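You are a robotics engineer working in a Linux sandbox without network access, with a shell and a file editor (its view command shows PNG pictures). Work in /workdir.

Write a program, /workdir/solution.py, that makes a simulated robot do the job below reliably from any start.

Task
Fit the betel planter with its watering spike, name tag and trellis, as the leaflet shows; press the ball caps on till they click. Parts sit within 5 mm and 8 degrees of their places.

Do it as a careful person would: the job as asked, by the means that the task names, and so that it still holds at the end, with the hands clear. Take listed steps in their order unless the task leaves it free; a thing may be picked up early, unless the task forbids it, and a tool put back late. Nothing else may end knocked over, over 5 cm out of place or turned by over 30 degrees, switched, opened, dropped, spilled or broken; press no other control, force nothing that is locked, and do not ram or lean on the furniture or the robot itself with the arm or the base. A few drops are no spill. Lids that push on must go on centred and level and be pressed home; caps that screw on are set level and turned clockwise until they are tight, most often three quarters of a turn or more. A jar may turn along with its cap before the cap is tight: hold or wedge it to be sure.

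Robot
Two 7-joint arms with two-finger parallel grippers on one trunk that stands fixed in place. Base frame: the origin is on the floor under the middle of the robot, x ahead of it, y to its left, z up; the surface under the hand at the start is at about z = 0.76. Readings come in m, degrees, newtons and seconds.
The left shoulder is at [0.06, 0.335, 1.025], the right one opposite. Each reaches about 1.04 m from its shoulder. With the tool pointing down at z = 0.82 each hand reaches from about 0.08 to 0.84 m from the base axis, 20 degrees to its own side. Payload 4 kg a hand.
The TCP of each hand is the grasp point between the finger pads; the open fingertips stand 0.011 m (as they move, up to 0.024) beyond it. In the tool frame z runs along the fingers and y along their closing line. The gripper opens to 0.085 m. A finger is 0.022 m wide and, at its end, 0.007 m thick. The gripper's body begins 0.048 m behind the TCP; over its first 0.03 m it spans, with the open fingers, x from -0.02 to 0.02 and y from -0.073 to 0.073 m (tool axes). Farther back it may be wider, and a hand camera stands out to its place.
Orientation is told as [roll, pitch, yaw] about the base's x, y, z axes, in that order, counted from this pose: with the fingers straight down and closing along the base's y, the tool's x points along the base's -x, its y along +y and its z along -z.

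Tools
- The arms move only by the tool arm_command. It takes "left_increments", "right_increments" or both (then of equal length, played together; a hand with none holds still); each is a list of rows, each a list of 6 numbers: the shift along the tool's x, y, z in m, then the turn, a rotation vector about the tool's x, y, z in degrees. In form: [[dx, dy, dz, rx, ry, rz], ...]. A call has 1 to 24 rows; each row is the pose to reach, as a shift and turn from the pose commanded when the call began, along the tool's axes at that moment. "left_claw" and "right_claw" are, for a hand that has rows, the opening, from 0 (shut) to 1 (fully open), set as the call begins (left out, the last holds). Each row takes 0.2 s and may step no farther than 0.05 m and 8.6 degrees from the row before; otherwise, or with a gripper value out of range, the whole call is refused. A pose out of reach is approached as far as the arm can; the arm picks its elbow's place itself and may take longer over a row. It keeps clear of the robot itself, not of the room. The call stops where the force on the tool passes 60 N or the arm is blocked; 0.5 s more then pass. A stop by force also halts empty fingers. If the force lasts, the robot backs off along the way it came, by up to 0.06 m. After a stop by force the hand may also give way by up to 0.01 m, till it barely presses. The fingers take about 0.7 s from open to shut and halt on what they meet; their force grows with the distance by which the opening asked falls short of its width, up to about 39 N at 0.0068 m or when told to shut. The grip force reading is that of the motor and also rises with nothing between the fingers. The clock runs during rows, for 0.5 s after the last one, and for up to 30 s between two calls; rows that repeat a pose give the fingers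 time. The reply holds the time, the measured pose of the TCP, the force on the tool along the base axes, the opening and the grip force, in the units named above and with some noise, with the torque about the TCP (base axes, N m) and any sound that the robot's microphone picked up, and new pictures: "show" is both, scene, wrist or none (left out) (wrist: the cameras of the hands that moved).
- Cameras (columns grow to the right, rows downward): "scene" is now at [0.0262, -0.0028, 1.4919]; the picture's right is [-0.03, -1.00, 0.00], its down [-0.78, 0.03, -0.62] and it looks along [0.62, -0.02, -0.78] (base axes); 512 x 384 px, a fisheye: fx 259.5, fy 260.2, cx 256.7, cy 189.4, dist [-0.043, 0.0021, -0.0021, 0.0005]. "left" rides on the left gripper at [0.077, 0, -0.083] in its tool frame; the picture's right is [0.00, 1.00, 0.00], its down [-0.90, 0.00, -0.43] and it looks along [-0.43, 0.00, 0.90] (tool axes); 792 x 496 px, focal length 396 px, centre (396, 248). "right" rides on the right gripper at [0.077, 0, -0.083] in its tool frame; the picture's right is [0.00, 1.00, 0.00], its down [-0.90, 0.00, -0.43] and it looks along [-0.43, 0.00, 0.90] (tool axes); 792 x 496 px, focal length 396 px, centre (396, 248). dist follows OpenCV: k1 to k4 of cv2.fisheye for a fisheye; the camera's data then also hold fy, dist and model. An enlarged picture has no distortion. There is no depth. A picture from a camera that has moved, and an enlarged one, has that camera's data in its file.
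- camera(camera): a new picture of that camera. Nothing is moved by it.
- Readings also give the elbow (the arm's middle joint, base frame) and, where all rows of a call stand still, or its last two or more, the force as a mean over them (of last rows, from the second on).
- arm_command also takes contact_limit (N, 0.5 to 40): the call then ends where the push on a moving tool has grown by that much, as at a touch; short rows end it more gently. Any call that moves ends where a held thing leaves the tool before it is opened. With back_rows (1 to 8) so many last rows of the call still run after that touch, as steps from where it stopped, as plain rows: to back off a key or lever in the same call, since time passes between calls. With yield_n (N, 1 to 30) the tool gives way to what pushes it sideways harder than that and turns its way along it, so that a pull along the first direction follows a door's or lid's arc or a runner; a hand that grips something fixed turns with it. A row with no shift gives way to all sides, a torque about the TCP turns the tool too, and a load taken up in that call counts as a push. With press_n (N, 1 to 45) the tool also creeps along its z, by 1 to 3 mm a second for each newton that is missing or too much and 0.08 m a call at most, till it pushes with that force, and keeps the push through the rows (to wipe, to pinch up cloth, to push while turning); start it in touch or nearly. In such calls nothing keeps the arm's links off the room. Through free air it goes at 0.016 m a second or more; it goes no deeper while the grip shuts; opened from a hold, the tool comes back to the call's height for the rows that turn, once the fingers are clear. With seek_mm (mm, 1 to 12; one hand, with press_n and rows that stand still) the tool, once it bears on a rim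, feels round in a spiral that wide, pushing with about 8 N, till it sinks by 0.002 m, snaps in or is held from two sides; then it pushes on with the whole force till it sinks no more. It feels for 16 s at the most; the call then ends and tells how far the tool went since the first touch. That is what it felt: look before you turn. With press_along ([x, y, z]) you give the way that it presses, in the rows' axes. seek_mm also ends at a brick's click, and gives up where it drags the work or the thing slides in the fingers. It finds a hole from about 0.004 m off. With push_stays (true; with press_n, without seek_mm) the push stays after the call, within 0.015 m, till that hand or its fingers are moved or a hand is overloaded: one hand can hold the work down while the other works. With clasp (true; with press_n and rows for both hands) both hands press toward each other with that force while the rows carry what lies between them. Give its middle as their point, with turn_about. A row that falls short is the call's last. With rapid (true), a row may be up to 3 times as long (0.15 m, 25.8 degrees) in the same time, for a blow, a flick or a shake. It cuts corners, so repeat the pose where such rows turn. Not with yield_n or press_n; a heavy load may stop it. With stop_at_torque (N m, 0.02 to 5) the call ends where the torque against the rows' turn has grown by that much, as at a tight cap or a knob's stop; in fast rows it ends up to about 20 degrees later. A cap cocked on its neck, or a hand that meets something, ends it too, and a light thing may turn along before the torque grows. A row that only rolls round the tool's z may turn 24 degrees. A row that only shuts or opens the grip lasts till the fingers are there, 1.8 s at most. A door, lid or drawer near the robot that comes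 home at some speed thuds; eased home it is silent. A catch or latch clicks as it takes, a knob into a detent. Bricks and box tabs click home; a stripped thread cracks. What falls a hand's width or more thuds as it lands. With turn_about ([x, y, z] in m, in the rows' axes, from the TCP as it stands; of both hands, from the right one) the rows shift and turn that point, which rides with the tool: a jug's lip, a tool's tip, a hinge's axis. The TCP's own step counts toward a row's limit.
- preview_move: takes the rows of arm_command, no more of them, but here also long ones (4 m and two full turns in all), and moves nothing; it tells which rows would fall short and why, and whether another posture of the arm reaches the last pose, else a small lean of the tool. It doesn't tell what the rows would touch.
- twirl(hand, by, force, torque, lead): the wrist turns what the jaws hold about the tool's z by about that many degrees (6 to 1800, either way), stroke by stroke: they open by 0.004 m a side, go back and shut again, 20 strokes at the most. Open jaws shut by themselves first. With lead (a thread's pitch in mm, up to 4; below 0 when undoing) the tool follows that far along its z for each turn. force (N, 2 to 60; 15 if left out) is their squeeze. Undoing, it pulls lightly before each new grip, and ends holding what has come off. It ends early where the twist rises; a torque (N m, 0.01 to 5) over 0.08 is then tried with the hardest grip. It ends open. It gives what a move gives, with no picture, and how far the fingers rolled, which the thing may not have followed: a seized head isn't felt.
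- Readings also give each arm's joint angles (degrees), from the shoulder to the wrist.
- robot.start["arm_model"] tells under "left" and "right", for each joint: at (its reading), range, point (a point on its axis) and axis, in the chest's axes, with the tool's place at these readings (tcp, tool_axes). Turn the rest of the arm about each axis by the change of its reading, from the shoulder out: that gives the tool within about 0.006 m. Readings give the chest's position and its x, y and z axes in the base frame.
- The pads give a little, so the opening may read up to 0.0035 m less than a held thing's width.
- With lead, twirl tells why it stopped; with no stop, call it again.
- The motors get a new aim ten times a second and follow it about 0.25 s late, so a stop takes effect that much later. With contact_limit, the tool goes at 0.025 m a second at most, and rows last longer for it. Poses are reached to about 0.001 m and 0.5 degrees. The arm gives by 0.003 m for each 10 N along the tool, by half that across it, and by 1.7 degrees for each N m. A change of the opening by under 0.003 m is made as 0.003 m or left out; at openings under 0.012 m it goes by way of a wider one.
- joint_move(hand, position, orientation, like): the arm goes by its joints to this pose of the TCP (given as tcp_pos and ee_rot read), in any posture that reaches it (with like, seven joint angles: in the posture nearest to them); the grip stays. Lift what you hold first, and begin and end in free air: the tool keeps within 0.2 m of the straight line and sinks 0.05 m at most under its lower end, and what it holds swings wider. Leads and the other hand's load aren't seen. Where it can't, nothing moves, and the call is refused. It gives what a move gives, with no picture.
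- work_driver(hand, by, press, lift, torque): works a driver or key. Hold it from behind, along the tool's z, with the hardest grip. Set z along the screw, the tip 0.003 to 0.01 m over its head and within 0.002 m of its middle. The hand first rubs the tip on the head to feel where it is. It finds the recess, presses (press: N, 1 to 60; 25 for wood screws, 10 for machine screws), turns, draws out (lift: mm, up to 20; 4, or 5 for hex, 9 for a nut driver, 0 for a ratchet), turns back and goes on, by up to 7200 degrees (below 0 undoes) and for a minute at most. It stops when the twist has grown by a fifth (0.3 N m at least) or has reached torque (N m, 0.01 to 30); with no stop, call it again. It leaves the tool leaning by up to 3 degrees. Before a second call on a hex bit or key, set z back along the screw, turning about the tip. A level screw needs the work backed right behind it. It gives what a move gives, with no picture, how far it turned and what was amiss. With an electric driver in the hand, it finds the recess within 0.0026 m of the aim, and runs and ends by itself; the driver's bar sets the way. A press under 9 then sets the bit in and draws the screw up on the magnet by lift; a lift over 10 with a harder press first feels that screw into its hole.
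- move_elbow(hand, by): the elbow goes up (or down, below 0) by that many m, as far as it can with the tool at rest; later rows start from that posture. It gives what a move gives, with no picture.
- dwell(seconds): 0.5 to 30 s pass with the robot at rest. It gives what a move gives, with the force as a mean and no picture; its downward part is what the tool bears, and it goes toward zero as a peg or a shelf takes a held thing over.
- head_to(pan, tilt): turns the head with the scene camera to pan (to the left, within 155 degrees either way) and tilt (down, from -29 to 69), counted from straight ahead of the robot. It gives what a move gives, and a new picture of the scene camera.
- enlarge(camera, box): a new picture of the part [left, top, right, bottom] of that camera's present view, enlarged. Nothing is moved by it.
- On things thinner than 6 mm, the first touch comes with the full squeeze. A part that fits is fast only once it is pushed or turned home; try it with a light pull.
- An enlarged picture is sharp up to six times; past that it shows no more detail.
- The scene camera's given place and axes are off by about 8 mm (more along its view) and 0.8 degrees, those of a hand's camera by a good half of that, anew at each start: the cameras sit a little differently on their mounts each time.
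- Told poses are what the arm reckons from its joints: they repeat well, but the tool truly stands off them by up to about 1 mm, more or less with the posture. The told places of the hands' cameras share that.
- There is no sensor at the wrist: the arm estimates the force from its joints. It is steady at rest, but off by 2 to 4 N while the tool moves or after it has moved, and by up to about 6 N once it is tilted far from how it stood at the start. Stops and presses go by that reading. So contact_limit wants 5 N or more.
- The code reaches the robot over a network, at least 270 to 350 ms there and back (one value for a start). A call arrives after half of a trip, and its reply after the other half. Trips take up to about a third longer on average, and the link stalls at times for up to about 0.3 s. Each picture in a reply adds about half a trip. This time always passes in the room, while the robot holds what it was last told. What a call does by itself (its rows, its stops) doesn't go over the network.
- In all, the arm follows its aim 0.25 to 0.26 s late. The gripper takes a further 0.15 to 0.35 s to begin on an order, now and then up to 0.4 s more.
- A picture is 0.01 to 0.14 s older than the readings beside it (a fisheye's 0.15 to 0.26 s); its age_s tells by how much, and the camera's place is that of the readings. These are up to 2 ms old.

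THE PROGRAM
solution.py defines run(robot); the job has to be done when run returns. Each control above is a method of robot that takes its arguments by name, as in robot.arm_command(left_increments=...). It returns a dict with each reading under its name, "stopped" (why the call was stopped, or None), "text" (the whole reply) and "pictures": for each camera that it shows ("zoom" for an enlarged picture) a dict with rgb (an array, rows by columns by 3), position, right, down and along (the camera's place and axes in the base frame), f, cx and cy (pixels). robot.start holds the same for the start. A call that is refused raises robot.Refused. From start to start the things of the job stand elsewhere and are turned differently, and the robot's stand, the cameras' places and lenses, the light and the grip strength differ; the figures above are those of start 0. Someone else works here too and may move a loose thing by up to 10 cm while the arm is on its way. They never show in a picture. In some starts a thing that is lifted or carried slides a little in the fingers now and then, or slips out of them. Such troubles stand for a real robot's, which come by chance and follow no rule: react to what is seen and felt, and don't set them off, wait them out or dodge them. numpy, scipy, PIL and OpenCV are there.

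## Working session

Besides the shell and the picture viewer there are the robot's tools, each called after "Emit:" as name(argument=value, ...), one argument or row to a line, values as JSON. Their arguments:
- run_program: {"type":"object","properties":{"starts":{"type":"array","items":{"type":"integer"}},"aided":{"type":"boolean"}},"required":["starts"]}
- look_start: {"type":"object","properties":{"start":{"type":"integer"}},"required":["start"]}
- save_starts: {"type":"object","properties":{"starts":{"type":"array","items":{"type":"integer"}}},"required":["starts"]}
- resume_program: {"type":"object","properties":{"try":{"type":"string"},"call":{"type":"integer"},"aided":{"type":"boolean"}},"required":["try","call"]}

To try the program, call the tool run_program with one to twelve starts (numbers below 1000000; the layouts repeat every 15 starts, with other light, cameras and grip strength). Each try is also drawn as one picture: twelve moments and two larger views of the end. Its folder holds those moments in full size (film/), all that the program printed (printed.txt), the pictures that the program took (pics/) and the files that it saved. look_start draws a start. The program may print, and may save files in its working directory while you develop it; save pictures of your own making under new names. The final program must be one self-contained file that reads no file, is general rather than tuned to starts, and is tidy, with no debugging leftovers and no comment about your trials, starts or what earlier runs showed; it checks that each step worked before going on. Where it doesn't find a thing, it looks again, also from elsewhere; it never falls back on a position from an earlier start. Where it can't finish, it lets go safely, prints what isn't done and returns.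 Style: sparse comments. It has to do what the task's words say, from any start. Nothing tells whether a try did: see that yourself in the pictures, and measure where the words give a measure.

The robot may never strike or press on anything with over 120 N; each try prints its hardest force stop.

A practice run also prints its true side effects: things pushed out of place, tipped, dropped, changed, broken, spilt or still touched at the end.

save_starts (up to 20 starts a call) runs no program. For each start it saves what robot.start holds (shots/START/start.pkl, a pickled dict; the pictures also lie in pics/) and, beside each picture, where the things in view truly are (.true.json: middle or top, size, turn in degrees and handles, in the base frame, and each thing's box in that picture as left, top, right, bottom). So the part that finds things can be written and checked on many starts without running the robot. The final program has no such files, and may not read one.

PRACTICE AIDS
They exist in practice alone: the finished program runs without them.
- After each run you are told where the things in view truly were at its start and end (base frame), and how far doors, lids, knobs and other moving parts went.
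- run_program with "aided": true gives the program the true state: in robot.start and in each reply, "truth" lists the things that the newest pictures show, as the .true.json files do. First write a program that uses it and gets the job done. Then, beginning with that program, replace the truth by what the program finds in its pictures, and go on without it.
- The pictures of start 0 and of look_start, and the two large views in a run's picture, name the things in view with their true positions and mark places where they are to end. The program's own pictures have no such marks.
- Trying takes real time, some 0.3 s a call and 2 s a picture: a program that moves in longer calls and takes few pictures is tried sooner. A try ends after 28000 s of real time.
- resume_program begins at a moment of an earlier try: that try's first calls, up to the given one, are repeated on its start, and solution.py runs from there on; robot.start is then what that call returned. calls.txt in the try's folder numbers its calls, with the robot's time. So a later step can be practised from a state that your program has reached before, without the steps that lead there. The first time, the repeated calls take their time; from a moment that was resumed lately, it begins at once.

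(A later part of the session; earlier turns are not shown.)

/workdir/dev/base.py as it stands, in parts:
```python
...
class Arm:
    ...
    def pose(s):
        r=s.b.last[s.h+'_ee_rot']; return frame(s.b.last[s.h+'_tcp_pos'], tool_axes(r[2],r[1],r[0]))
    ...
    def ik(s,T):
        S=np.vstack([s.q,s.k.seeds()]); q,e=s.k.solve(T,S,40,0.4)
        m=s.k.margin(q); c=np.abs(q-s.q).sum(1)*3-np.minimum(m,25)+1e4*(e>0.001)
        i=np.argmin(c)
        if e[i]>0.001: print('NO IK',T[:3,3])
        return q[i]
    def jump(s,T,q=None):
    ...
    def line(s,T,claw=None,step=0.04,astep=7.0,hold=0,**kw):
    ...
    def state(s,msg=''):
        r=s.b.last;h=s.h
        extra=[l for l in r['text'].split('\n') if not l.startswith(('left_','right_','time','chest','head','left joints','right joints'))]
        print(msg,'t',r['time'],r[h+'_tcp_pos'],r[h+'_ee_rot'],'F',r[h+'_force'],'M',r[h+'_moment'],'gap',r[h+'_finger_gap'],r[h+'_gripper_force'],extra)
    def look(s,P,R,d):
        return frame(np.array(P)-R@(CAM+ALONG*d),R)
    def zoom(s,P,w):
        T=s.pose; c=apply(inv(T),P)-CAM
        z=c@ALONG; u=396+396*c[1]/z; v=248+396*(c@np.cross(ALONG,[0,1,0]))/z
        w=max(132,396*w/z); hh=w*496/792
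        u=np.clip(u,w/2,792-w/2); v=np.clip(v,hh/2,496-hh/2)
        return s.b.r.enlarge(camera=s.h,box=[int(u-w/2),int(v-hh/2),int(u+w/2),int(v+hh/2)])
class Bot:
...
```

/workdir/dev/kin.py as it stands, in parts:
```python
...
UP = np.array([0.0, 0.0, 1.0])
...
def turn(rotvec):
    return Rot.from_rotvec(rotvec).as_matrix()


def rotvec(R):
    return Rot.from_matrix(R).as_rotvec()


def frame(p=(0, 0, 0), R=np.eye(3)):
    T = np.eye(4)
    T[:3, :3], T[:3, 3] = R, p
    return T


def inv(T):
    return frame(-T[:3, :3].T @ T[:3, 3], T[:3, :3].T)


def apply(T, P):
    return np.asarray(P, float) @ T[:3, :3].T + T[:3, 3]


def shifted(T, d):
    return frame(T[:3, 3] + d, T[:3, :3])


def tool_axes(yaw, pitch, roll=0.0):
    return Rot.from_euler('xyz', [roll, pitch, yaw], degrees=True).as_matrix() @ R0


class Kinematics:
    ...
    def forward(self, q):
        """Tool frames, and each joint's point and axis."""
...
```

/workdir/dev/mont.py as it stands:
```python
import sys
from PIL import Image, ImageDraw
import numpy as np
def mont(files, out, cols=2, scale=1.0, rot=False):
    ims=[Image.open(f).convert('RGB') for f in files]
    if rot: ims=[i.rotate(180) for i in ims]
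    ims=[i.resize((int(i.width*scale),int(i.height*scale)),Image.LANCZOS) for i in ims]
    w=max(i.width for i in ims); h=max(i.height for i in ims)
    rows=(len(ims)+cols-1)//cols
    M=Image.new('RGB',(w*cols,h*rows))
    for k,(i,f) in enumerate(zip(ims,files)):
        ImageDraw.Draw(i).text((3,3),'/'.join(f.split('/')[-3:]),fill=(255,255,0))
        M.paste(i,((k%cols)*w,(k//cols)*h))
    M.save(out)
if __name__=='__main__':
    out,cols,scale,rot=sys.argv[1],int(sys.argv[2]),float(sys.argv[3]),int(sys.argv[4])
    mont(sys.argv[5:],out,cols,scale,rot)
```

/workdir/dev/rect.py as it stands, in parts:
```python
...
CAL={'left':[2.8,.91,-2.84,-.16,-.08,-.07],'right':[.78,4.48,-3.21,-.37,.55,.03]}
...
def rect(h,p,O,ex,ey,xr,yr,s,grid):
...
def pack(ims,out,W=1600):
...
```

```bash
cd /workdir
cat > dev/t1.py <<'EOF'
def run(robot):
    b = Bot(robot); L,R=b.left,b.right
    a=np.radians(-61); PL=frame(np.array([0.612,-0.053,0])+turn([0,0,a])@[0,-0.00105,0],turn([0,0,np.radians(-60.67)]))
    def tr():
        r=robot.camera(camera='scene')
        print('   ',[(t['name'][:6],t['centre'],t['tilt']) for t in r['truth'] if t['centre'][2]>0.95])
    def pick(A,T,op,lift=0.1,jump=False):
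        if jump: A.jump(shifted(T,[0,0,0.14]))
        A.line(shifted(T,[0,0,0.14]),claw=op); A.line(T,step=0.02,hold=1); A.state('at')
        A.line(T,claw=0,hold=1); A.state('shut')
        A.line(shifted(T,[0,0,0.03]),step=0.005)
        A.line(shifted(T,[0,0,lift]),show='wrist')
    def put(A,T,op,depth,lim=8,jump=False):
        if jump: A.jump(shifted(T,[0,0,0.06]))
        A.line(shifted(T,[0,0,0.06])); A.line(shifted(T,[0,0,depth+0.008]),hold=2,show='wrist'); A.state('hover')
        A.line(shifted(T,[0,0,-0.006]),step=0.004,contact_limit=lim); A.state('in'); print('   dz',(A.pose[2,3]-T[2,3])*1e3)
        tr()
    def leave(A,op):
        A.line(A.aim,claw=op,hold=2); A.line(shifted(A.aim,[0,0,0.05]),step=0.02); tr()
    R.line(frame([0.5,-0.37,1.1],tool_axes(274,0)))
    for (x,y),px in (((0.523,0.2625),0.075),((0.525,0.3475),-0.075)):
        pick(L,frame([x,y,0.834],tool_axes(180,20)),0.04,0.25)
        put(L,frame(apply(PL,[px,0,0.968+0.066]),tool_axes(140,20)),0.04,0.025); leave(L,0.04)
    L.line(frame([0.5,0.3,1.1],tool_axes(180,20)))
    pick(R,frame([0.5845,-0.369,0.796],tool_axes(274,0)),0.04,0.3)
    put(R,frame(apply(PL,[0,0,1.042+0.014]),tool_axes(299.33,0)),0.04,0.019); leave(R,0.04)
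    R.line(frame([0.5,-0.37,1.12],tool_axes(274,0)))
    for P,px,mode in (([0.568,0.163,0.78],-0.075,0),([0.48,0.412,0.78],0.075,1)):
        L.jump(L.look(P,tool_axes(180,25.5),0.3)); L.line(L.aim,hold=1)
        p=L.zoom(P,0.05)['pictures']['zoom']
        Rc=np.stack([p['right'],p['down'],p['along']],1); o=p['position']+Rc@[.0028,.00091,-.00284]; Rc=Rc@turn(np.radians([-.16,-.08,-.07]))
        im=p['rgb'].astype(float); v,u=np.nonzero((im[...,1]>1.25*im[...,0]+3)&(im[...,1]>1.12*im[...,2]+3))
        r=np.c_[(u+.5-p['cx'])/p['f'],(v+.5-p['cy'])/p['f'],np.ones(len(u))]@Rc.T; W=o+r*((0.7795-o[2])/r[:,2])[:,None]
        c=W.mean(0); ax=np.linalg.svd(W-c,full_matrices=False)[2][0]; s=(W-c)@ax
        if (s**3).mean()>0: ax=-ax; s=-s
        head=c+ax*(np.percentile(s,0.3)+0.0205); az=np.degrees(np.arctan2(ax[1],ax[0])); print('cap',head,az)
        G=tool_axes(az+180,-20) if mode==0 else tool_axes(az+180,-20)
        best=None
        T=frame(head-G[:,2]*0.016,G)
        L.jump(shifted(T,[0,0,0.2]))
        pick(L,T,0.04,0.3)
        u=turn(np.radians(6)*np.cross(UP,ax))@ax
        C=frame(head-u*0.0205,np.stack([np.cross(np.cross(UP,ax),u),np.cross(UP,ax),u],1))
        rel=inv(C)@T
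        for yaw in range(0,360,5):
            Tp=frame(apply(PL,[px,0,1.046]),turn([0,0,np.radians(yaw)]))@rel
            if abs(np.degrees(np.arctan2(Tp[1,2],Tp[0,2]))+35)<=2.5: break
        print(Tp.round(3))
        L.jump(frame([0.55,0.15,1.15],Tp[:3,:3]))
        put(L,Tp,0.04,0.010,lim=6)
        if mode==0:
            for k in range(8):
                L.line(shifted(L.aim,[0,0,-0.0012]),hold=2); L.state('push'); tr()
            L.line(shifted(L.aim,[0,0,0.006]))
        else:
            L.line(shifted(L.aim,[0,0,-0.012]),step=0.002,contact_limit=25); L.state('push'); tr()
        leave(L,0.045)
        L.line(frame([0.55,0.15,1.15],Tp[:3,:3]))
EOF
cat dev/kin.py dev/base.py dev/t1.py > solution.py
```

```text
(no output)
```

Emit:
resume_program(
  try="runs/008_start0",
  call=75,
  aided=true,
)

```text
start 0: the program crashed; ended at 268 s after 49 calls; force stops 0; side effects: trellis ball0 is still touched; picture: runs/010_start0/film.png
truly, at the start (base frame, m): betel planter middle [0.612, -0.053, 0.854], turned -61.0 degrees; long cane middle [0.615, 0.346, 0.839], turned -91.0 degrees; rung middle [0.525, -0.373, 0.782], turned -86.0 degrees; short cane middle [0.525, 0.348, 0.812], turned -91.0 degrees; long cane middle [0.613, 0.261, 0.839], turned -91.0 degrees; rung middle [0.585, -0.369, 0.782], turned -86.0 degrees; short cane middle [0.523, 0.263, 0.812], turned -91.0 degrees; watering spike middle [0.45, -0.431, 0.794], turned 64.0 degrees; name tag middle [0.664, -0.423, 0.807], turned -86.0 degrees; ball cap middle [0.567, 0.162, 0.78], turned 145.0 degrees; ball cap middle [0.479, 0.41, 0.78], turned -30.0 degrees; cane board middle [0.553, 0.263, 0.775], turned -91.0 degrees; rung board middle [0.595, -0.368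, 0.782], turned -86.0 degrees
truly, at the end (base frame, m): betel planter middle [0.612, -0.053, 0.854], turned -61.0 degrees; long cane middle [0.576, 0.013, 0.921], turned -131.0 degrees; rung middle [0.613, -0.053, 0.964], turned -61.0 degrees; short cane middle [0.575, 0.013, 1.012], turned -132.0 degrees; long cane middle [0.649, -0.118, 0.921], turned -132.0 degrees; rung middle [0.611, -0.053, 1.042], turned -61.0 degrees; short cane middle [0.649, -0.118, 1.013], turned -131.0 degrees; watering spike middle [0.568, -0.037, 0.839], turned 93.0 degrees; name tag middle [0.638, -0.08, 0.84], turned -71.0 degrees; ball cap middle [0.567, 0.163, 1.078], turned 86.0 degrees; ball cap middle [0.48, 0.412, 0.78], turned 26.0 degrees; cane board middle [0.553, 0.263, 0.775], turned -91.0 degrees; rung board middle [0.594, -0.368, 0.782], turned -86.0 degrees
0.4, -0.4, 1.5] M [-0.05, 0.01, 0.27] gap 0.0221 39.1 []
STOP stopped in row 9 (right hand): the force on the tool changed by as much as was asked; the commanded pose now lies on the row's line, as far along as the tool got []
in t 239.6 [0.6113, -0.0535, 1.0575] [0.3, -0.3, -60.6] F [0.3, 0.9, 1.0] M [-0.2, 0.09, 0.04] gap 0.0221 38.9 ["stopped in row 9 (right hand): the force on the tool changed by as much as was asked; the commanded pose now lies on the row's line, as far along as the tool got"]
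   dz 1.5000000000000568
    [('rung', [0.612, -0.053, 0.964], 0), ('short ', [0.575, 0.013, 1.012], 0), ('rung', [0.611, -0.053, 1.042], 0), ('short ', [0.649, -0.118, 1.013], 0)]
    [('rung', [0.613, -0.053, 0.964], 0), ('short ', [0.575, 0.013, 1.012], 0), ('rung', [0.611, -0.053, 1.042], 0), ('short ', [0.649, -0.118, 1.013], 0)]
jump left 3.0 s dq [ 41.   7.  25.  12.  24. -17. -38.] err [ 2. -1.  3. -0. -2. -2.  2.] [ 0.7 -0.8 -0.3] None
cap [0.56376216 0.16558982 0.7795    ] 146.14863597558949
jump left 5.6 s dq [ 40.  -9.  73. -10. -71.  -2. -78.] err [-0. -0. -1. -0.  0.  0. -0.] [ 0.3 -0.1  0.6] None
at t 260.5 [0.5601, 0.1689, 0.7946] [0.0, -19.9, -33.8] F [0.0, -0.4, -1.2] M [-0.22, -0.52, -0.03] gap 0.0403 0.0 []
shut t 262.3 [0.56, 0.1688, 0.7948] [0.0, -19.9, -33.9] F [-0.1, -0.1, -1.4] M [-0.26, -0.52, -0.02] gap 0.0224 39.0 []
[[ 0.198 -0.574  0.795  0.562]
 [-0.139 -0.819 -0.557  0.021]
 [ 0.97   0.    -0.242  1.07 ]
 [ 0.     0.     0.     1.   ]]
Traceback (most recent call last):
  File "solution.py", line 208, in run
    L.jump(frame([0.55,0.15,1.15],Tp[:3,:3]))
    ~~~~~~^^^^^^^^^^^^^^^^^^^^^^^^^^^^^^^^^^^
  File "solution.py", line 127, in jump
    s.b.last=s.b.r.joint_move(hand=s.h,position=Ti[:3,3].tolist(),orientation=Rot.from_matrix(Ti[:3,:3]@R0).as_euler('xyz',degrees=True).tolist(),like=np.degrees(qi).tolist())
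             ~~~~~~~~~~~~~~~~^^^^^^^^^^^^^^^^^^^^^^^^^^^^^^^^^^^^^^^^^^^^^^^^^^^^^^^^^^^^^^^^^^^^^^^^^^^^^^^^^^^^^^^^^^^^^^^^^^^^^^^^^^^^^^^^^^^^^^^^^^^^^^^^^^^^^^^^^^^^^^^^^^
Refused: it found no way there; nothing moved
```

```bash
cd /workdir; sed -e 's/ M \[[^]]*\]//' -e 's/, /,/g' runs/010_start0/printed.txt | grep -v '^STOP stopped' | cut -c1-230 | sed -e "s/('rung',\[[^]]*\],0),//g" -e "s/('short ',\[[^]]*\],0),\?//g"
```

```text
at t 171.1 [0.5222,0.2637,0.8333] [0.1,19.9,-180.0] F [0.6,-0.4,-0.9] gap 0.04 0.0 []
shut t 172.9 [0.5221,0.264,0.8344] [0.1,19.9,-180.0] F [-0.3,-1.1,-0.8] gap 0.0169 39.2 []
hover t 183.2 [0.6468,-0.1179,1.0665] [0.1,20.1,140.0] F [-1.0,-0.8,-2.3] gap 0.0169 38.5 []
in t 186.4 [0.6477,-0.1179,1.0344] [0.1,20.1,140.0] F [-0.3,-0.1,0.0] gap 0.0169 38.5 ["stopped in row 10 (left hand): the force on the tool changed by as much as was asked; the commanded pose now lies on the row's line,as far alo
   dz 0.39999999999995595
    []
    []
at t 197.6 [0.5251,0.3471,0.835] [-0.1,19.7,179.9] F [-1.9,0.4,-0.1] gap 0.0403 0.1 []
shut t 199.4 [0.5251,0.3473,0.8353] [-0.1,19.7,179.9] F [-1.8,0.6,0.1] gap 0.0169 39.3 []
hover t 208.9 [0.5734,0.0112,1.0672] [0.1,19.9,140.0] F [-1.9,0.2,-1.3] gap 0.0169 38.6 []
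in t 212.1 [0.574,0.0112,1.0356] [0.1,19.9,140.0] F [-1.4,-0.9,0.3] gap 0.0169 38.9 ["stopped in row 10 (left hand): the force on the tool changed by as much as was asked; the commanded pose now lies on the row's line,as far along
   dz 1.6000000000000458
    []
    []
at t 224.0 [0.5855,-0.3697,0.7977] [0.2,-0.2,-85.9] F [-0.4,0.5,0.3] gap 0.0403 0.2 []
shut t 225.7 [0.5856,-0.3697,0.7976] [0.2,-0.2,-85.9] F [-0.1,0.6,0.3] gap 0.0221 39.3 []
hover t 236.4 [0.6113,-0.0537,1.084] [0.3,-0.3,-60.6] F [-0.4,-0.4,1.5] gap 0.0221 39.1 []
in t 239.6 [0.6113,-0.0535,1.0575] [0.3,-0.3,-60.6] F [0.3,0.9,1.0] gap 0.0221 38.9 ["stopped in row 9 (right hand): the force on the tool changed by as much as was asked; the commanded pose now lies on the row's line,as far along
   dz 1.5000000000000568
    []
    []
jump left 3.0 s dq [ 41.   7.  25.  12.  24. -17. -38.] err [ 2. -1.  3. -0. -2. -2.  2.] [ 0.7 -0.8 -0.3] None
cap [0.56376216 0.16558982 0.7795    ] 146.14863597558949
jump left 5.6 s dq [ 40.  -9.  73. -10. -71.  -2. -78.] err [-0. -0. -1. -0.  0.  0. -0.] [ 0.3 -0.1  0.6] None
at t 260.5 [0.5601,0.1689,0.7946] [0.0,-19.9,-33.8] F [0.0,-0.4,-1.2] gap 0.0403 0.0 []
shut t 262.3 [0.56,0.1688,0.7948] [0.0,-19.9,-33.9] F [-0.1,-0.1,-1.4] gap 0.0224 39.0 []
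[[ 0.198 -0.574  0.795  0.562]
 [-0.139 -0.819 -0.557  0.021]
 [ 0.97   0.    -0.242  1.07 ]
 [ 0.     0.     0.     1.   ]]
Traceback (most recent call last):
  File "solution.py",line 208,in run
    L.jump(frame([0.55,0.15,1.15],Tp[:3,:3]))
    ~~~~~~^^^^^^^^^^^^^^^^^^^^^^^^^^^^^^^^^^^
  File "solution.py",line 127,in jump
    s.b.last=s.b.r.joint_move(hand=s.h,position=Ti[:3,3].tolist(),orientation=Rot.from_matrix(Ti[:3,:3]@R0).as_euler('xyz',degrees=True).tolist(),like=np.degrees(qi).tolist())
             ~~~~~~~~~~~~~~~~^^^^^^^^^^^^^^^^^^^^^^^^^^^^^^^^^^^^^^^^^^^^^^^^^^^^^^^^^^^^^^^^^^^^^^^^^^^^^^^^^^^^^^^^^^^^^^^^^^^^^^^^^^^^^^^^^^^^^^^^^^^^^^^^^^^^^^^^^^^^^^^^^^
Refused: it found no way there; nothing moved
```

```bash
cd /workdir; tail -3 runs/010_start0/calls.txt; cat > dev/t1.py <<'EOF'
def run(robot):
    b = Bot(robot); L,R=b.left,b.right
    def tr():
        r=robot.camera(camera='scene')
        print('   ',[(t['name'][:6],t['centre'],t['tilt']) for t in r['truth'] if t['centre'][2]>1.03])
    print(np.degrees(L.q).round())
    Tp=frame([0.562,0.021,1.07],Rot.from_matrix([[0.198,-0.574,0.795],[-0.139,-0.819,-0.557],[0.97,0,-0.242]]).as_matrix())
    T=frame([0.55,0.15,1.15],Tp[:3,:3]); q=L.ik(T); print(np.degrees(q).round())
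    Q=L.q+(q-L.q)*np.linspace(0,1,9)[:,None]; print(L.k.forward(Q)[0][:,:3,3].round(3))
    q0=L.q
    for i in range(1,9):
        try: L.jump(L.k.forward(Q[i])[0][0],Q[i])
        except robot.Refused as e: print(i,e)
    L.line(shifted(Tp,[0,0,0.06])); L.line(shifted(Tp,[0,0,0.02]),hold=2,show='wrist'); L.state('hover'); tr()
    L.zoom([0.575,0.013,1.075],0.05)
    R.jump(R.look([0.575,0.013,1.06],tool_axes(60,-60),0.3)); R.line(R.aim,hold=1,show='wrist'); R.zoom([0.5,0.06,1.1],0.4)
    L.line(shifted(Tp,[0,0,-0.006]),step=0.004,contact_limit=6); L.state('in'); tr(); R.zoom([0.575,0.013,1.06],0.1)
    for k in range(9):
        L.line(shifted(L.aim,[0,0,-0.0012]),hold=2); L.state('push'); tr()
    R.zoom([0.575,0.013,1.06],0.1)
    L.line(shifted(L.aim,[0,0,0.005]))
    L.line(L.aim,claw=0.045,hold=2); L.line(shifted(L.aim,[0,0,0.05]),step=0.02); tr()
EOF
cat dev/kin.py dev/base.py dev/t1.py > solution.py
```

```text
121 262.3 s arm_command
122 264.6 s arm_command
123 267.6 s arm_command
```

Emit:
resume_program(
  try="runs/010_start0",
  call=123,
  aided=true,
)

```text
start 0: the program ran to its end; ended at 326 s after 41 calls; force stops 0; side effects: none; picture: runs/011_start0/film.png
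truly, at the start (base frame, m): betel planter middle [0.612, -0.053, 0.854], turned -61.0 degrees; long cane middle [0.615, 0.346, 0.839], turned -91.0 degrees; rung middle [0.525, -0.373, 0.782], turned -86.0 degrees; short cane middle [0.525, 0.348, 0.812], turned -91.0 degrees; long cane middle [0.613, 0.261, 0.839], turned -91.0 degrees; rung middle [0.585, -0.369, 0.782], turned -86.0 degrees; short cane middle [0.523, 0.263, 0.812], turned -91.0 degrees; watering spike middle [0.45, -0.431, 0.794], turned 64.0 degrees; name tag middle [0.664, -0.423, 0.807], turned -86.0 degrees; ball cap middle [0.567, 0.162, 0.78], turned 145.0 degrees; ball cap middle [0.479, 0.41, 0.78], turned -30.0 degrees; cane board middle [0.553, 0.263, 0.775], turned -91.0 degrees; rung board middle [0.595, -0.368, 0.782], turned -86.0 degrees
truly, at the end (base frame, m): betel planter middle [0.612, -0.053, 0.854], turned -61.0 degrees; long cane middle [0.576, 0.012, 0.921], turned -131.0 degrees; rung middle [0.613, -0.054, 0.964], turned -61.0 degrees; short cane middle [0.576, 0.012, 1.012], turned -132.0 degrees; long cane middle [0.65, -0.118, 0.922], turned -132.0 degrees; rung middle [0.612, -0.053, 1.042], turned -61.0 degrees; short cane middle [0.65, -0.119, 1.013], turned -131.0 degrees; watering spike middle [0.568, -0.037, 0.839], turned 93.0 degrees; name tag middle [0.638, -0.08, 0.84], turned -71.0 degrees; ball cap middle [0.576, 0.012, 1.063], turned 155.0 degrees; ball cap middle [0.48, 0.412, 0.78], turned 26.0 degrees; leaflet middle [0.881, -0.053, 0.893], turned -85.0 degrees; rung board middle [0.594, -0.368, 0.782], turned -86.0 degrees; cane board middle [0.553, 0.263, 0.775], turned -91.0 degrees
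dq [ -29.  -12.  -27.   48.  109. -147.   14.] err [ 6. -0.  6.  0. -1. -1.  0.] [-0.1  0.3 -0.2] None
STOP stopped in row 7 (left hand): the force on the tool changed by as much as was asked; the commanded pose now lies on the row's line, as far along as the tool got []
in t 302.2 [0.5628, 0.0209, 1.0714] [-0.2, 76.7, 144.7] F [-3.5, 0.9, 1.6] M [-0.44, -0.73, 0.43] gap 0.0224 39.0 ["stopped in row 7 (left hand): the force on the tool changed by as much as was asked; the commanded pose now lies on the row's line, as far along as the tool got"]
    [('rung', [0.612, -0.053, 1.042], 0), ('ball c', [0.576, 0.012, 1.063], 1)]
push t 304.6 [0.5619, 0.0208, 1.0713] [0.8, 76.3, 145.7] F [-2.7, 0.7, 3.4] M [-0.25, -0.72, 0.37] gap 0.0224 39.2 []
    [('rung', [0.611, -0.053, 1.042], 0), ('ball c', [0.575, 0.012, 1.063], 0)]
push t 306.5 [0.5624, 0.0205, 1.0713] [-0.1, 76.3, 144.9] F [-2.5, 1.1, 5.3] M [-0.32, -0.71, 0.35] gap 0.0224 38.8 []
    [('rung', [0.611, -0.053, 1.042], 0), ('ball c', [0.576, 0.012, 1.063], 0)]
push t 308.4 [0.5625, 0.0204, 1.0713] [-0.2, 76.4, 144.8] F [-2.4, 1.1, 6.2] M [-0.32, -0.7, 0.33] gap 0.0224 38.6 []
    [('rung', [0.611, -0.053, 1.042], 0), ('ball c', [0.576, 0.012, 1.063], 0)]
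push t 310.4 [0.5628, 0.0209, 1.0713] [-0.1, 76.5, 144.9] F [-2.7, -0.3, 7.0] M [-0.32, -0.7, 0.51] gap 0.0224 39.2 []
    [('rung', [0.612, -0.053, 1.042], 0), ('ball c', [0.576, 0.012, 1.063], 0)]
push t 312.3 [0.5623, 0.0205, 1.0712] [-0.3, 76.6, 144.6] F [-3.0, 0.3, 7.7] M [-0.37, -0.75, 0.46] gap 0.0224 38.5 []
    [('rung', [0.611, -0.053, 1.042], 0), ('ball c', [0.575, 0.012, 1.063], 0)]
push t 314.2 [0.5627, 0.0209, 1.0711] [-0.2, 76.7, 144.7] F [-3.7, 0.1, 8.6] M [-0.38, -0.76, 0.6] gap 0.0224 38.9 []
    [('rung', [0.612, -0.053, 1.042], 0), ('ball c', [0.576, 0.012, 1.063], 0)]
push t 316.1 [0.5626, 0.0202, 1.071] [-0.6, 77.0, 144.4] F [-4.1, 1.1, 11.3] M [-0.39, -0.76, 0.49] gap 0.0224 39.2 []
    [('rung', [0.611, -0.054, 1.042], 0), ('ball c', [0.576, 0.011, 1.063], 1)]
push t 318.0 [0.563, 0.0204, 1.0709] [-0.5, 77.1, 144.5] F [-3.6, 1.4, 12.9] M [-0.39, -0.62, 0.34] gap 0.0224 39.2 []
    [('rung', [0.612, -0.053, 1.042], 0), ('ball c', [0.576, 0.012, 1.063], 1)]
push t 320.0 [0.5628, 0.0206, 1.0708] [-0.6, 77.2, 144.4] F [-3.5, 1.1, 13.7] M [-0.45, -0.67, 0.37] gap 0.0224 38.9 []
    [('rung', [0.612, -0.053, 1.042], 0), ('ball c', [0.576, 0.012, 1.063], 1)]
    [('rung', [0.612, -0.053, 1.042], 0), ('ball c', [0.576, 0.012, 1.063], 0)]
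```

```bash
cd /workdir; sed -e 's/ M \[[^]]*\]//' -e 's/, /,/g' runs/011_start0/printed.txt | grep -v '^STOP stopped' | cut -c1-260 ; ls runs/011_start0/pics/*.png | grep -v scene
```

```text
[  26.   16.   17.   83.  -14.   64. -153.]
[-15.   3. -17. 131.  53. -41. -35.]
[[0.559 0.168 1.093]
 [0.595 0.219 1.084]
 [0.623 0.26  1.086]
 [0.643 0.284 1.095]
 [0.654 0.289 1.11 ]
 [0.652 0.275 1.125]
 [0.636 0.244 1.138]
 [0.602 0.2   1.146]
 [0.55  0.15  1.15 ]]
jump left 1.9 s dq [ -5.  -2.  -4.   6.   8. -13.  15.] err [ 1.  0.  1. -0. -0.  0.  0.] [-0.  -0.3 -0.3] None
jump left 1.8 s dq [ -6.  -2.  -5.   6.   8. -13.  15.] err [ 1.  0.  1. -0. -1.  0.  1.] [ 0.6  0.  -0.5] None
jump left 2.5 s dq [ -6.  -2.  -5.   6.   9. -13.  14.] err [ 0.  0.  0.  0. -0. -0.  0.] [ 0.4 -0.  -0.2] None
jump left 1.8 s dq [ -5.  -2.  -5.   6.   9. -13.  14.] err [ 2. -0.  2.  0. -2. -0.  2.] [ 0.3 -0.5  0.4] None
jump left 2.5 s dq [ -7.  -2.  -6.   6.  10. -13.  13.] err [-2.  0. -2.  0. -3.  0.  3.] [-0.4 -0.5  0.3] None
jump left 2.5 s dq [ -4.  -2.  -3.   6.  12. -13.  11.] err [ 3. -0.  3.  0.  1. -0. -1.] [ 0.3  0.1 -0.2] None
jump left 1.8 s dq [ -8.  -1.  -7.   6.   7. -13.  16.] err [-0.  0.  0. -0.  1.  0. -1.] [0.5 0.5 0.1] None
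jump left 1.9 s dq [ -5.  -2.  -4.   6.   7. -13.  15.] err [ 5. -0.  5.  0.  0. -1. -0.] [-0.4 -0.  -0. ] None
hover t 287.6 [0.5616,0.0211,1.09] [0.0,76.0,144.9] F [-3.6,0.1,1.0] gap 0.0224 39.0 []
    [('rung',[0.611,-0.053,1.042],0),('ball c',[0.575,0.012,1.082],0)]
jump right 10.3 s dq [ -29.  -12.  -27.   48.  109. -147.   14.] err [ 6. -0.  6.  0. -1. -1.  0.] [-0.1  0.3 -0.2] None
in t 302.2 [0.5628,0.0209,1.0714] [-0.2,76.7,144.7] F [-3.5,0.9,1.6] gap 0.0224 39.0 ["stopped in row 7 (left hand): the force on the tool changed by as much as was asked; the commanded pose now lies on the row's line,as far along as the tool got"]
    [('rung',[0.612,-0.053,1.042],0),('ball c',[0.576,0.012,1.063],1)]
push t 304.6 [0.5619,0.0208,1.0713] [0.8,76.3,145.7] F [-2.7,0.7,3.4] gap 0.0224 39.2 []
    [('rung',[0.611,-0.053,1.042],0),('ball c',[0.575,0.012,1.063],0)]
push t 306.5 [0.5624,0.0205,1.0713] [-0.1,76.3,144.9] F [-2.5,1.1,5.3] gap 0.0224 38.8 []
    [('rung',[0.611,-0.053,1.042],0),('ball c',[0.576,0.012,1.063],0)]
push t 308.4 [0.5625,0.0204,1.0713] [-0.2,76.4,144.8] F [-2.4,1.1,6.2] gap 0.0224 38.6 []
    [('rung',[0.611,-0.053,1.042],0),('ball c',[0.576,0.012,1.063],0)]
push t 310.4 [0.5628,0.0209,1.0713] [-0.1,76.5,144.9] F [-2.7,-0.3,7.0] gap 0.0224 39.2 []
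    [('rung',[0.612,-0.053,1.042],0),('ball c',[0.576,0.012,1.063],0)]
push t 312.3 [0.5623,0.0205,1.0712] [-0.3,76.6,144.6] F [-3.0,0.3,7.7] gap 0.0224 38.5 []
    [('rung',[0.611,-0.053,1.042],0),('ball c',[0.575,0.012,1.063],0)]
push t 314.2 [0.5627,0.0209,1.0711] [-0.2,76.7,144.7] F [-3.7,0.1,8.6] gap 0.0224 38.9 []
    [('rung',[0.612,-0.053,1.042],0),('ball c',[0.576,0.012,1.063],0)]
push t 316.1 [0.5626,0.0202,1.071] [-0.6,77.0,144.4] F [-4.1,1.1,11.3] gap 0.0224 39.2 []
    [('rung',[0.611,-0.054,1.042],0),('ball c',[0.576,0.011,1.063],1)]
push t 318.0 [0.563,0.0204,1.0709] [-0.5,77.1,144.5] F [-3.6,1.4,12.9] gap 0.0224 39.2 []
    [('rung',[0.612,-0.053,1.042],0),('ball c',[0.576,0.012,1.063],1)]
push t 320.0 [0.5628,0.0206,1.0708] [-0.6,77.2,144.4] F [-3.5,1.1,13.7] gap 0.0224 38.9 []
    [('rung',[0.612,-0.053,1.042],0),('ball c',[0.576,0.012,1.063],1)]
    [('rung',[0.612,-0.053,1.042],0),('ball c',[0.576,0.012,1.063],0)]
runs/011_start0/pics/158_left.png
runs/011_start0/pics/169_left.png
runs/011_start0/pics/171_zoom.png
runs/011_start0/pics/173_right.png
runs/011_start0/pics/174_zoom.png
runs/011_start0/pics/177_zoom.png
runs/011_start0/pics/196_zoom.png
```

```bash
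cd /workdir; P=runs/011_start0/pics; python3 dev/mont.py pics/a.png 2 1 0 $P/169_left.png $P/171_zoom.png $P/174_zoom.png $P/196_zoom.png; tail -8 runs/011_start0/calls.txt; cat > dev/t1.py <<'EOF'
def run(robot):
    b = Bot(robot); L,R=b.left,b.right
    def tr():
        r=robot.camera(camera='scene')
        print('   ',[(t['name'][:6],t['centre'],t['tilt']) for t in r['truth'] if t['centre'][2]>1.03])
    L.state('start')
    for lim in (15,25,35,40):
        L.line(shifted(L.aim,[0,0,-0.04]),step=0.002,contact_limit=lim); L.state('push %d'%lim); tr()
        b.last=robot.dwell(seconds=0.5); L.state('dwell')
    R.zoom([0.575,0.013,1.06],0.1)
EOF
cat dev/kin.py dev/base.py dev/t1.py > solution.py
```

```text
157 318.4 s camera
158 320.0 s arm_command
159 320.4 s camera
160 320.9 s enlarge
161 322.1 s arm_command
162 324.4 s arm_command
163 325.8 s arm_command
164 326.1 s camera
```

View /workdir/pics/a.png

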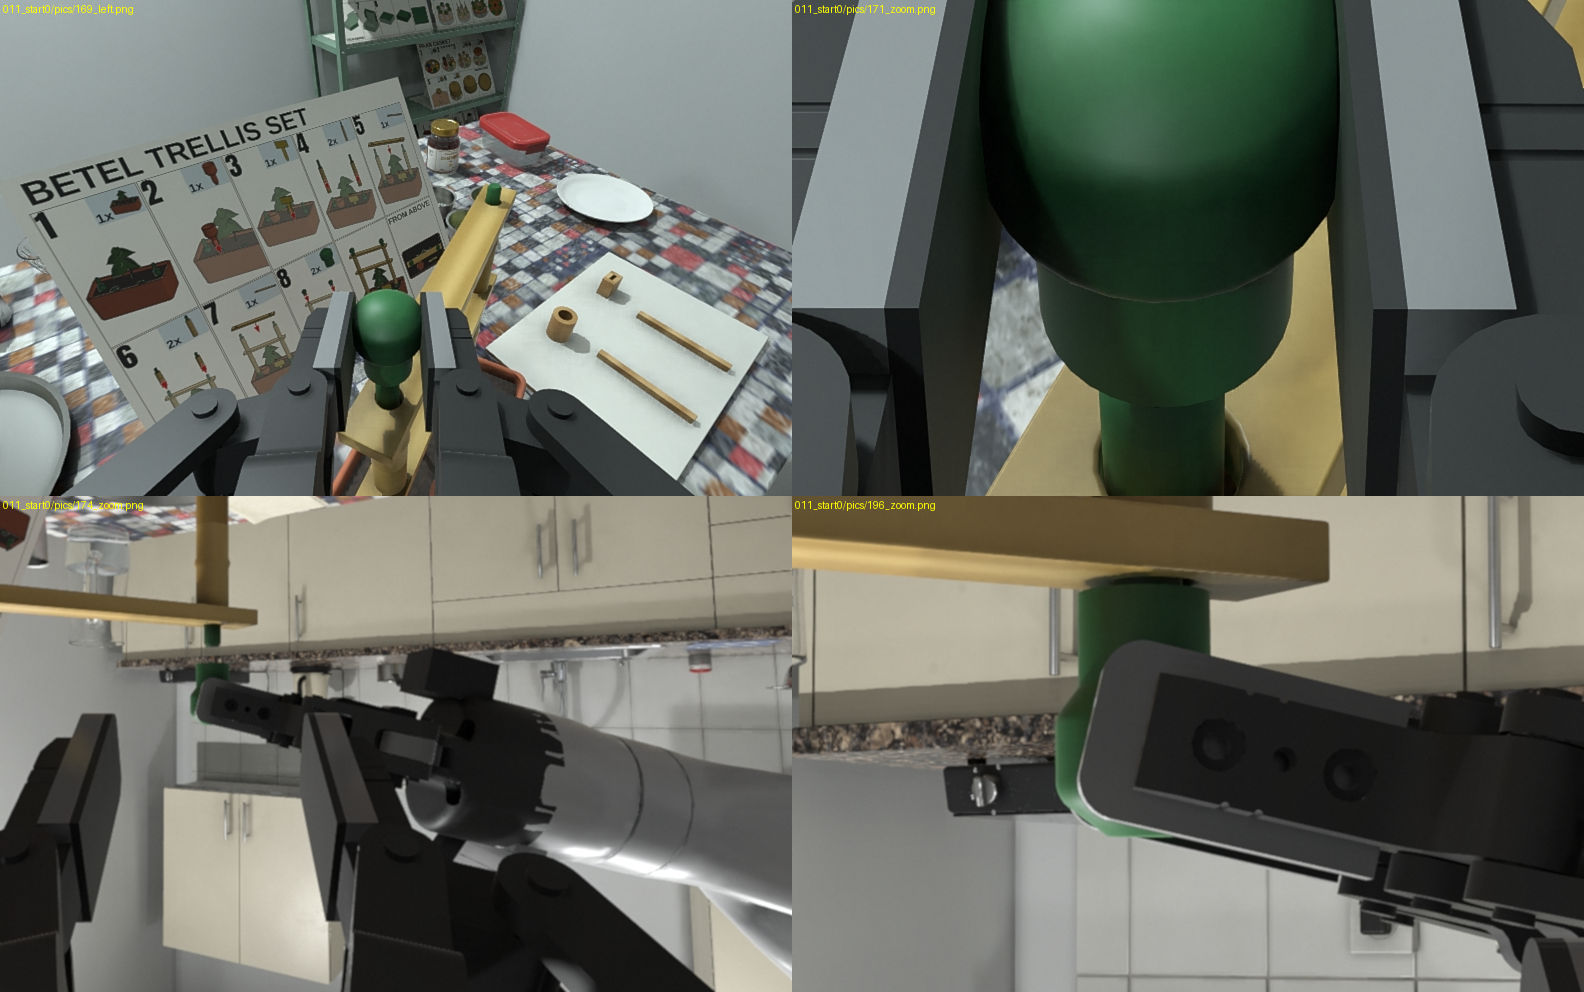

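Emit:
resume_program(
  try="runs/011_start0",
  call=141,
  aided=true,
)

```text
start 0: the program ran to its end; ended at 329 s after 13 calls; force stops 0; side effects: trellis ball0 is still touched; picture: runs/012_start0/film.png
truly, at the start (base frame, m): betel planter middle [0.612, -0.053, 0.854], turned -61.0 degrees; long cane middle [0.615, 0.346, 0.839], turned -91.0 degrees; rung middle [0.525, -0.373, 0.782], turned -86.0 degrees; short cane middle [0.525, 0.348, 0.812], turned -91.0 degrees; long cane middle [0.613, 0.261, 0.839], turned -91.0 degrees; rung middle [0.585, -0.369, 0.782], turned -86.0 degrees; short cane middle [0.523, 0.263, 0.812], turned -91.0 degrees; watering spike middle [0.45, -0.431, 0.794], turned 64.0 degrees; name tag middle [0.664, -0.423, 0.807], turned -86.0 degrees; ball cap middle [0.567, 0.162, 0.78], turned 145.0 degrees; ball cap middle [0.479, 0.41, 0.78], turned -30.0 degrees; cane board middle [0.553, 0.263, 0.775], turned -91.0 degrees; rung board middle [0.595, -0.368, 0.782], turned -86.0 degrees
truly, at the end (base frame, m): betel planter middle [0.612, -0.053, 0.854], turned -61.0 degrees; long cane middle [0.577, 0.011, 0.921], turned -131.0 degrees; rung middle [0.615, -0.056, 0.964], turned -61.0 degrees; short cane middle [0.581, 0.009, 1.012], turned -132.0 degrees; long cane middle [0.651, -0.12, 0.922], turned -131.0 degrees; rung middle [0.618, -0.056, 1.042], turned -61.0 degrees; short cane middle [0.653, -0.122, 1.013], turned -132.0 degrees; watering spike middle [0.568, -0.037, 0.839], turned 93.0 degrees; name tag middle [0.638, -0.08, 0.84], turned -71.0 degrees; ball cap middle [0.584, 0.009, 1.061], turned 155.0 degrees; ball cap middle [0.48, 0.412, 0.78], turned 26.0 degrees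; leaflet middle [0.881, -0.053, 0.893], turned -85.0 degrees; cane board middle [0.553, 0.263, 0.775], turned -91.0 degrees; rung board middle [0.594, -0.368, 0.782], turned -86.0 degrees
start t 304.6 [0.5622, 0.0211, 1.0716] [-0.2, 76.4, 144.8] F [-3.2, -0.5, 0.9] M [-0.37, -0.48, 0.42] gap 0.0224 38.6 ['5.98 times; it has an f, cx and cy of its own']
STOP stopped in row 9 (left hand): the force on the tool changed by as much as was asked; the commanded pose now lies on the row's line, as far along as the tool got []
push 15 t 307.4 [0.5629, 0.0203, 1.0713] [-0.3, 76.6, 144.7] F [-3.3, 1.0, 1.5] M [-0.33, -0.56, 0.29] gap 0.0224 38.6 ["stopped in row 9 (left hand): the force on the tool changed by as much as was asked; the commanded pose now lies on the row's line, as far along as the tool got"]
    [('rung', [0.612, -0.053, 1.042], 0), ('ball c', [0.576, 0.012, 1.063], 0)]
dwell t 309.2 [0.5627, 0.0203, 1.0714] [-0.9, 76.1, 144.1] F [-3.7, 1.3, 2.5] M [-0.35, -0.71, 0.33] gap 0.0224 38.5 []
STOP stopped in row 14 (left hand): the force on the tool changed by as much as was asked; the commanded pose now lies on the row's line, as far along as the tool got []
push 25 t 312.8 [0.5631, 0.02, 1.0698] [-1.6, 78.6, 143.4] F [-4.5, 0.1, 3.7] M [-0.28, -0.49, 0.51] gap 0.0224 39.1 ['heard: snap', "stopped in row 14 (left hand): the force on the tool changed by as much as was asked; the commanded pose now lies on the row's line, as far along as the tool got"]
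    [('rung', [0.613, -0.054, 1.042], 0), ('ball c', [0.577, 0.011, 1.062], 1)]
dwell t 314.6 [0.5636, 0.02, 1.0697] [-1.6, 78.7, 143.4] F [-4.3, 0.0, 3.9] M [-0.31, -0.53, 0.51] gap 0.0224 38.6 []
STOP stopped in row 20 (left hand): the force on the tool changed by as much as was asked; the commanded pose now lies on the row's line, as far along as the tool got []
push 35 t 319.5 [0.568, 0.0187, 1.0669] [-6.9, 83.1, 138.3] F [-3.7, 0.7, 3.7] M [-0.33, -0.5, 0.5] gap 0.0224 38.3 ["stopped in row 20 (left hand): the force on the tool changed by as much as was asked; the commanded pose now lies on the row's line, as far along as the tool got"]
    [('rung', [0.616, -0.055, 1.042], 1), ('ball c', [0.581, 0.01, 1.062], 2)]
dwell t 321.4 [0.5678, 0.0189, 1.0669] [-7.0, 83.1, 138.3] F [-3.6, 0.8, 4.2] M [-0.34, -0.47, 0.49] gap 0.0224 38.6 []
push 40 t 326.4 [0.5707, 0.0181, 1.06] [-30.4, 87.4, 115.1] F [-4.1, 4.3, 42.6] M [-0.76, -0.88, 0.29] gap 0.0224 38.6 []
    [('rung', [0.618, -0.056, 1.042], 2), ('ball c', [0.584, 0.009, 1.061], 3)]
dwell t 328.2 [0.5707, 0.0182, 1.0599] [-30.1, 87.4, 115.4] F [-3.9, 4.4, 42.4] M [-0.79, -0.88, 0.27] gap 0.0224 39.5 []
```

```bash
cd /workdir
cat > dev/t1.py <<'EOF'
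def run(robot):
    b = Bot(robot); L,R=b.left,b.right
    log={}; t0=time.time()
    R.line(frame([0.35,-0.5,1.1],tool_axes(0,0)))
    robot.head_to(pan=0,tilt=35)
    for name,yaw,op in (('front_open',0,0.085),('front_mid',0,0.04),('front_shut',0,0.017),('side',90,0.017)):
        L.jump(frame([0.5,0.02,1.05],tool_axes(yaw,0)));L.line(L.aim,claw=op,hold=3)
        log[name]=(robot.enlarge(camera='scene',box=[170,60,330,240])['pictures']['zoom'],L.pose,L.q)
    print('real',time.time()-t0,b.last['time'])
    # stiction test
    T=frame([0.6,0.0,1.0],tool_axes(180,20)); L.jump(T)
    for k in range(5):
        for d in ([0,0,0.03],[0.03,0.01,0]):
            L.line(shifted(T,d if k%2 else -np.array(d))); L.aim=L.aim; L.line(T,hold=0); out=[]
            for i in range(4):
                e=T[:3,3]-L.pose[:3,3]; r=rotvec(T[:3,:3]@L.pose[:3,:3].T); out.append(((e*1e3).round(1).tolist(),np.degrees(np.linalg.norm(r)).round(2).item()))
                L.line(frame(L.aim[:3,3]+e,turn(r)@L.aim[:3,:3]))
            A=L.aim; L.line(shifted(A,[0,0,-0.005]),step=0.002,contact_limit=6); out.append(((T[:3,3]-L.pose[:3,3])*1e3).round(1).tolist())
            print(out)
    print('real',time.time()-t0,b.last['time'])
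    pickle.dump(log,open('log.pkl','wb'))
EOF
cat dev/kin.py dev/base.py dev/t1.py > solution.py
```

```text
(no output)
```

Emit:
run_program(
  starts=[0],
  aided=true,
)

```text
start 0: the program ran to its end; ended at 108 s after 85 calls; force stops 0; side effects: none; picture: runs/013_start0/film.png
truly, at the start (base frame, m): betel planter middle [0.612, -0.053, 0.854], turned -61.0 degrees; long cane middle [0.615, 0.346, 0.839], turned -91.0 degrees; rung middle [0.525, -0.373, 0.782], turned -86.0 degrees; short cane middle [0.525, 0.348, 0.812], turned -91.0 degrees; long cane middle [0.613, 0.261, 0.839], turned -91.0 degrees; rung middle [0.585, -0.369, 0.782], turned -86.0 degrees; short cane middle [0.523, 0.263, 0.812], turned -91.0 degrees; watering spike middle [0.45, -0.431, 0.794], turned 64.0 degrees; name tag middle [0.664, -0.423, 0.807], turned -86.0 degrees; ball cap middle [0.567, 0.162, 0.78], turned 145.0 degrees; ball cap middle [0.479, 0.41, 0.78], turned -30.0 degrees; cane board middle [0.553, 0.263, 0.775], turned -91.0 degrees; rung board middle [0.595, -0.368, 0.782], turned -86.0 degrees
truly, at the end (base frame, m): betel planter middle [0.612, -0.053, 0.854], turned -61.0 degrees; long cane middle [0.615, 0.346, 0.839], turned -91.0 degrees; rung middle [0.525, -0.373, 0.782], turned -86.0 degrees; short cane middle [0.525, 0.348, 0.812], turned -91.0 degrees; long cane middle [0.613, 0.261, 0.839], turned -91.0 degrees; rung middle [0.585, -0.369, 0.782], turned -86.0 degrees; short cane middle [0.523, 0.263, 0.812], turned -91.0 degrees; watering spike middle [0.45, -0.431, 0.794], turned 64.0 degrees; name tag middle [0.664, -0.423, 0.807], turned -86.0 degrees; ball cap middle [0.567, 0.162, 0.78], turned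 145.0 degrees; ball cap middle [0.479, 0.41, 0.78], turned -30.0 degrees; leaflet middle [0.881, -0.053, 0.893], turned -85.0 degrees; cane board middle [0.553, 0.263, 0.775], turned -91.0 degrees; rung board middle [0.595, -0.368, 0.782], turned -86.0 degrees
jump left 4.0 s dq [ 17.  25. -10. -24.  14.   2. -22.] err [-0.  0. -1. -0.  0.  0. -0.] [-0.2 -0.5 -0.1] None
jump left 1.6 s dq [-0.  0. -1.  0.  1. -0. -0.] err [ 0. -0.  1. -0. -1.  0.  0.] [-0.3 -0.1  0.2] None
jump left 1.5 s dq [-0.  0. -1.  0.  1. -0. -0.] err [ 0. -0.  1. -0. -1.  0.  0.] [-0.3 -0.1  0.2] None
jump left 6.1 s dq [ -1.   1.  -3.   0.   2.   0. -91.] err [ 0. -0.  1. -0. -1. -0.  1.] [ 0.4  0.4 -0.3] None
real 25.317110776901245 25.1
jump left 6.4 s dq [  4.   2.   6.   8.  15. -23. -97.] err [ 0.  0.  0. -0. -0.  0. -0.] [-0.1  0.3 -0.4] None
[([-0.4, 0.1, -0.2], 0.19), ([-0.2, 0.2, 0.1], 0.19), ([0.6, 0.1, 0.4], 0.51), ([-0.3, -0.6, 0.3], 0.43), [-0.3, -0.1, 4.1]]
[([-0.4, 0.6, -0.4], 0.22), ([0.5, -1.1, 0.0], 0.16), ([-0.4, 0.0, 0.2], 0.39), ([-0.1, 0.2, 0.2], 0.53), [0.9, 0.1, 5.1]]
[([-0.1, 0.0, -0.9], 0.16), ([0.0, 0.0, 1.2], 0.19), ([0.0, 0.1, 0.2], 0.51), ([0.3, 0.0, -0.9], 0.19), [-0.2, -0.1, 5.1]]
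[([0.2, -0.4, -0.3], 0.22), ([-0.1, 1.0, 0.8], 0.1), ([-0.2, -0.1, -0.4], 0.38), ([-0.1, -0.1, -0.2], 0.14), [-0.1, 0.2, 5.8]]
[([-0.4, -0.3, 0.2], 0.14), ([0.5, 0.3, 0.1], 0.1), ([-0.6, 0.0, 0.1], 0.1), ([0.5, -0.2, 0.3], 0.38), [-0.4, 0.3, 4.4]]
[([-0.1, 0.5, 0.3], 0.22), ([-0.1, 0.0, 0.2], 0.1), ([-0.2, -1.0, -0.9], 0.1), ([-0.2, 0.5, 0.5], 0.38), [-0.3, 0.8, 4.7]]
[([0.1, -0.1, 0.0], 0.1), ([0.1, -0.1, -0.2], 0.1), ([0.1, -0.1, -0.1], 0.1), ([-0.5, 0.4, 0.4], 0.47), [-0.8, -0.2, 4.9]]
[([0.1, -0.8, 0.4], 0.22), ([0.2, 0.6, 0.2], 0.1), ([-0.9, 0.5, -0.9], 0.47), ([0.1, -0.6, 0.1], 0.1), [0.0, 0.5, 5.0]]
[([-0.1, 0.4, 0.2], 0.14), ([-0.1, -0.8, 0.1], 0.1), ([0.0, 0.2, -0.1], 0.1), ([0.0, 0.1, 0.0], 0.38), [-0.1, -0.6, 5.0]]
[([-0.3, -0.3, 0.5], 0.22), ([-0.3, 0.5, -0.8], 0.1), ([0.7, -0.5, 0.5], 0.1), ([-0.3, 0.5, 0.4], 0.38), [-0.5, -0.2, 4.3]]
real 99.2221007347107 108.1
```

```bash
cd /workdir; cat > /tmp/t.py <<'EOF'
import sys,glob; sys.path.insert(0,'dev')
from rect import *
CAL['scene']=[0]*6
log=pickle.load(open(sorted(glob.glob('runs/*/log.pkl'))[-1],'rb'))
ims=[rect('scene',p,T[:3,3],[0,-1,0],UP,(-100,100),(-40,260),1.9,20) for p,T,q in log.values()]
pack(ims,'pics/a.png',1560)
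EOF
python3 /tmp/t.py
```

```text
(no output)
```

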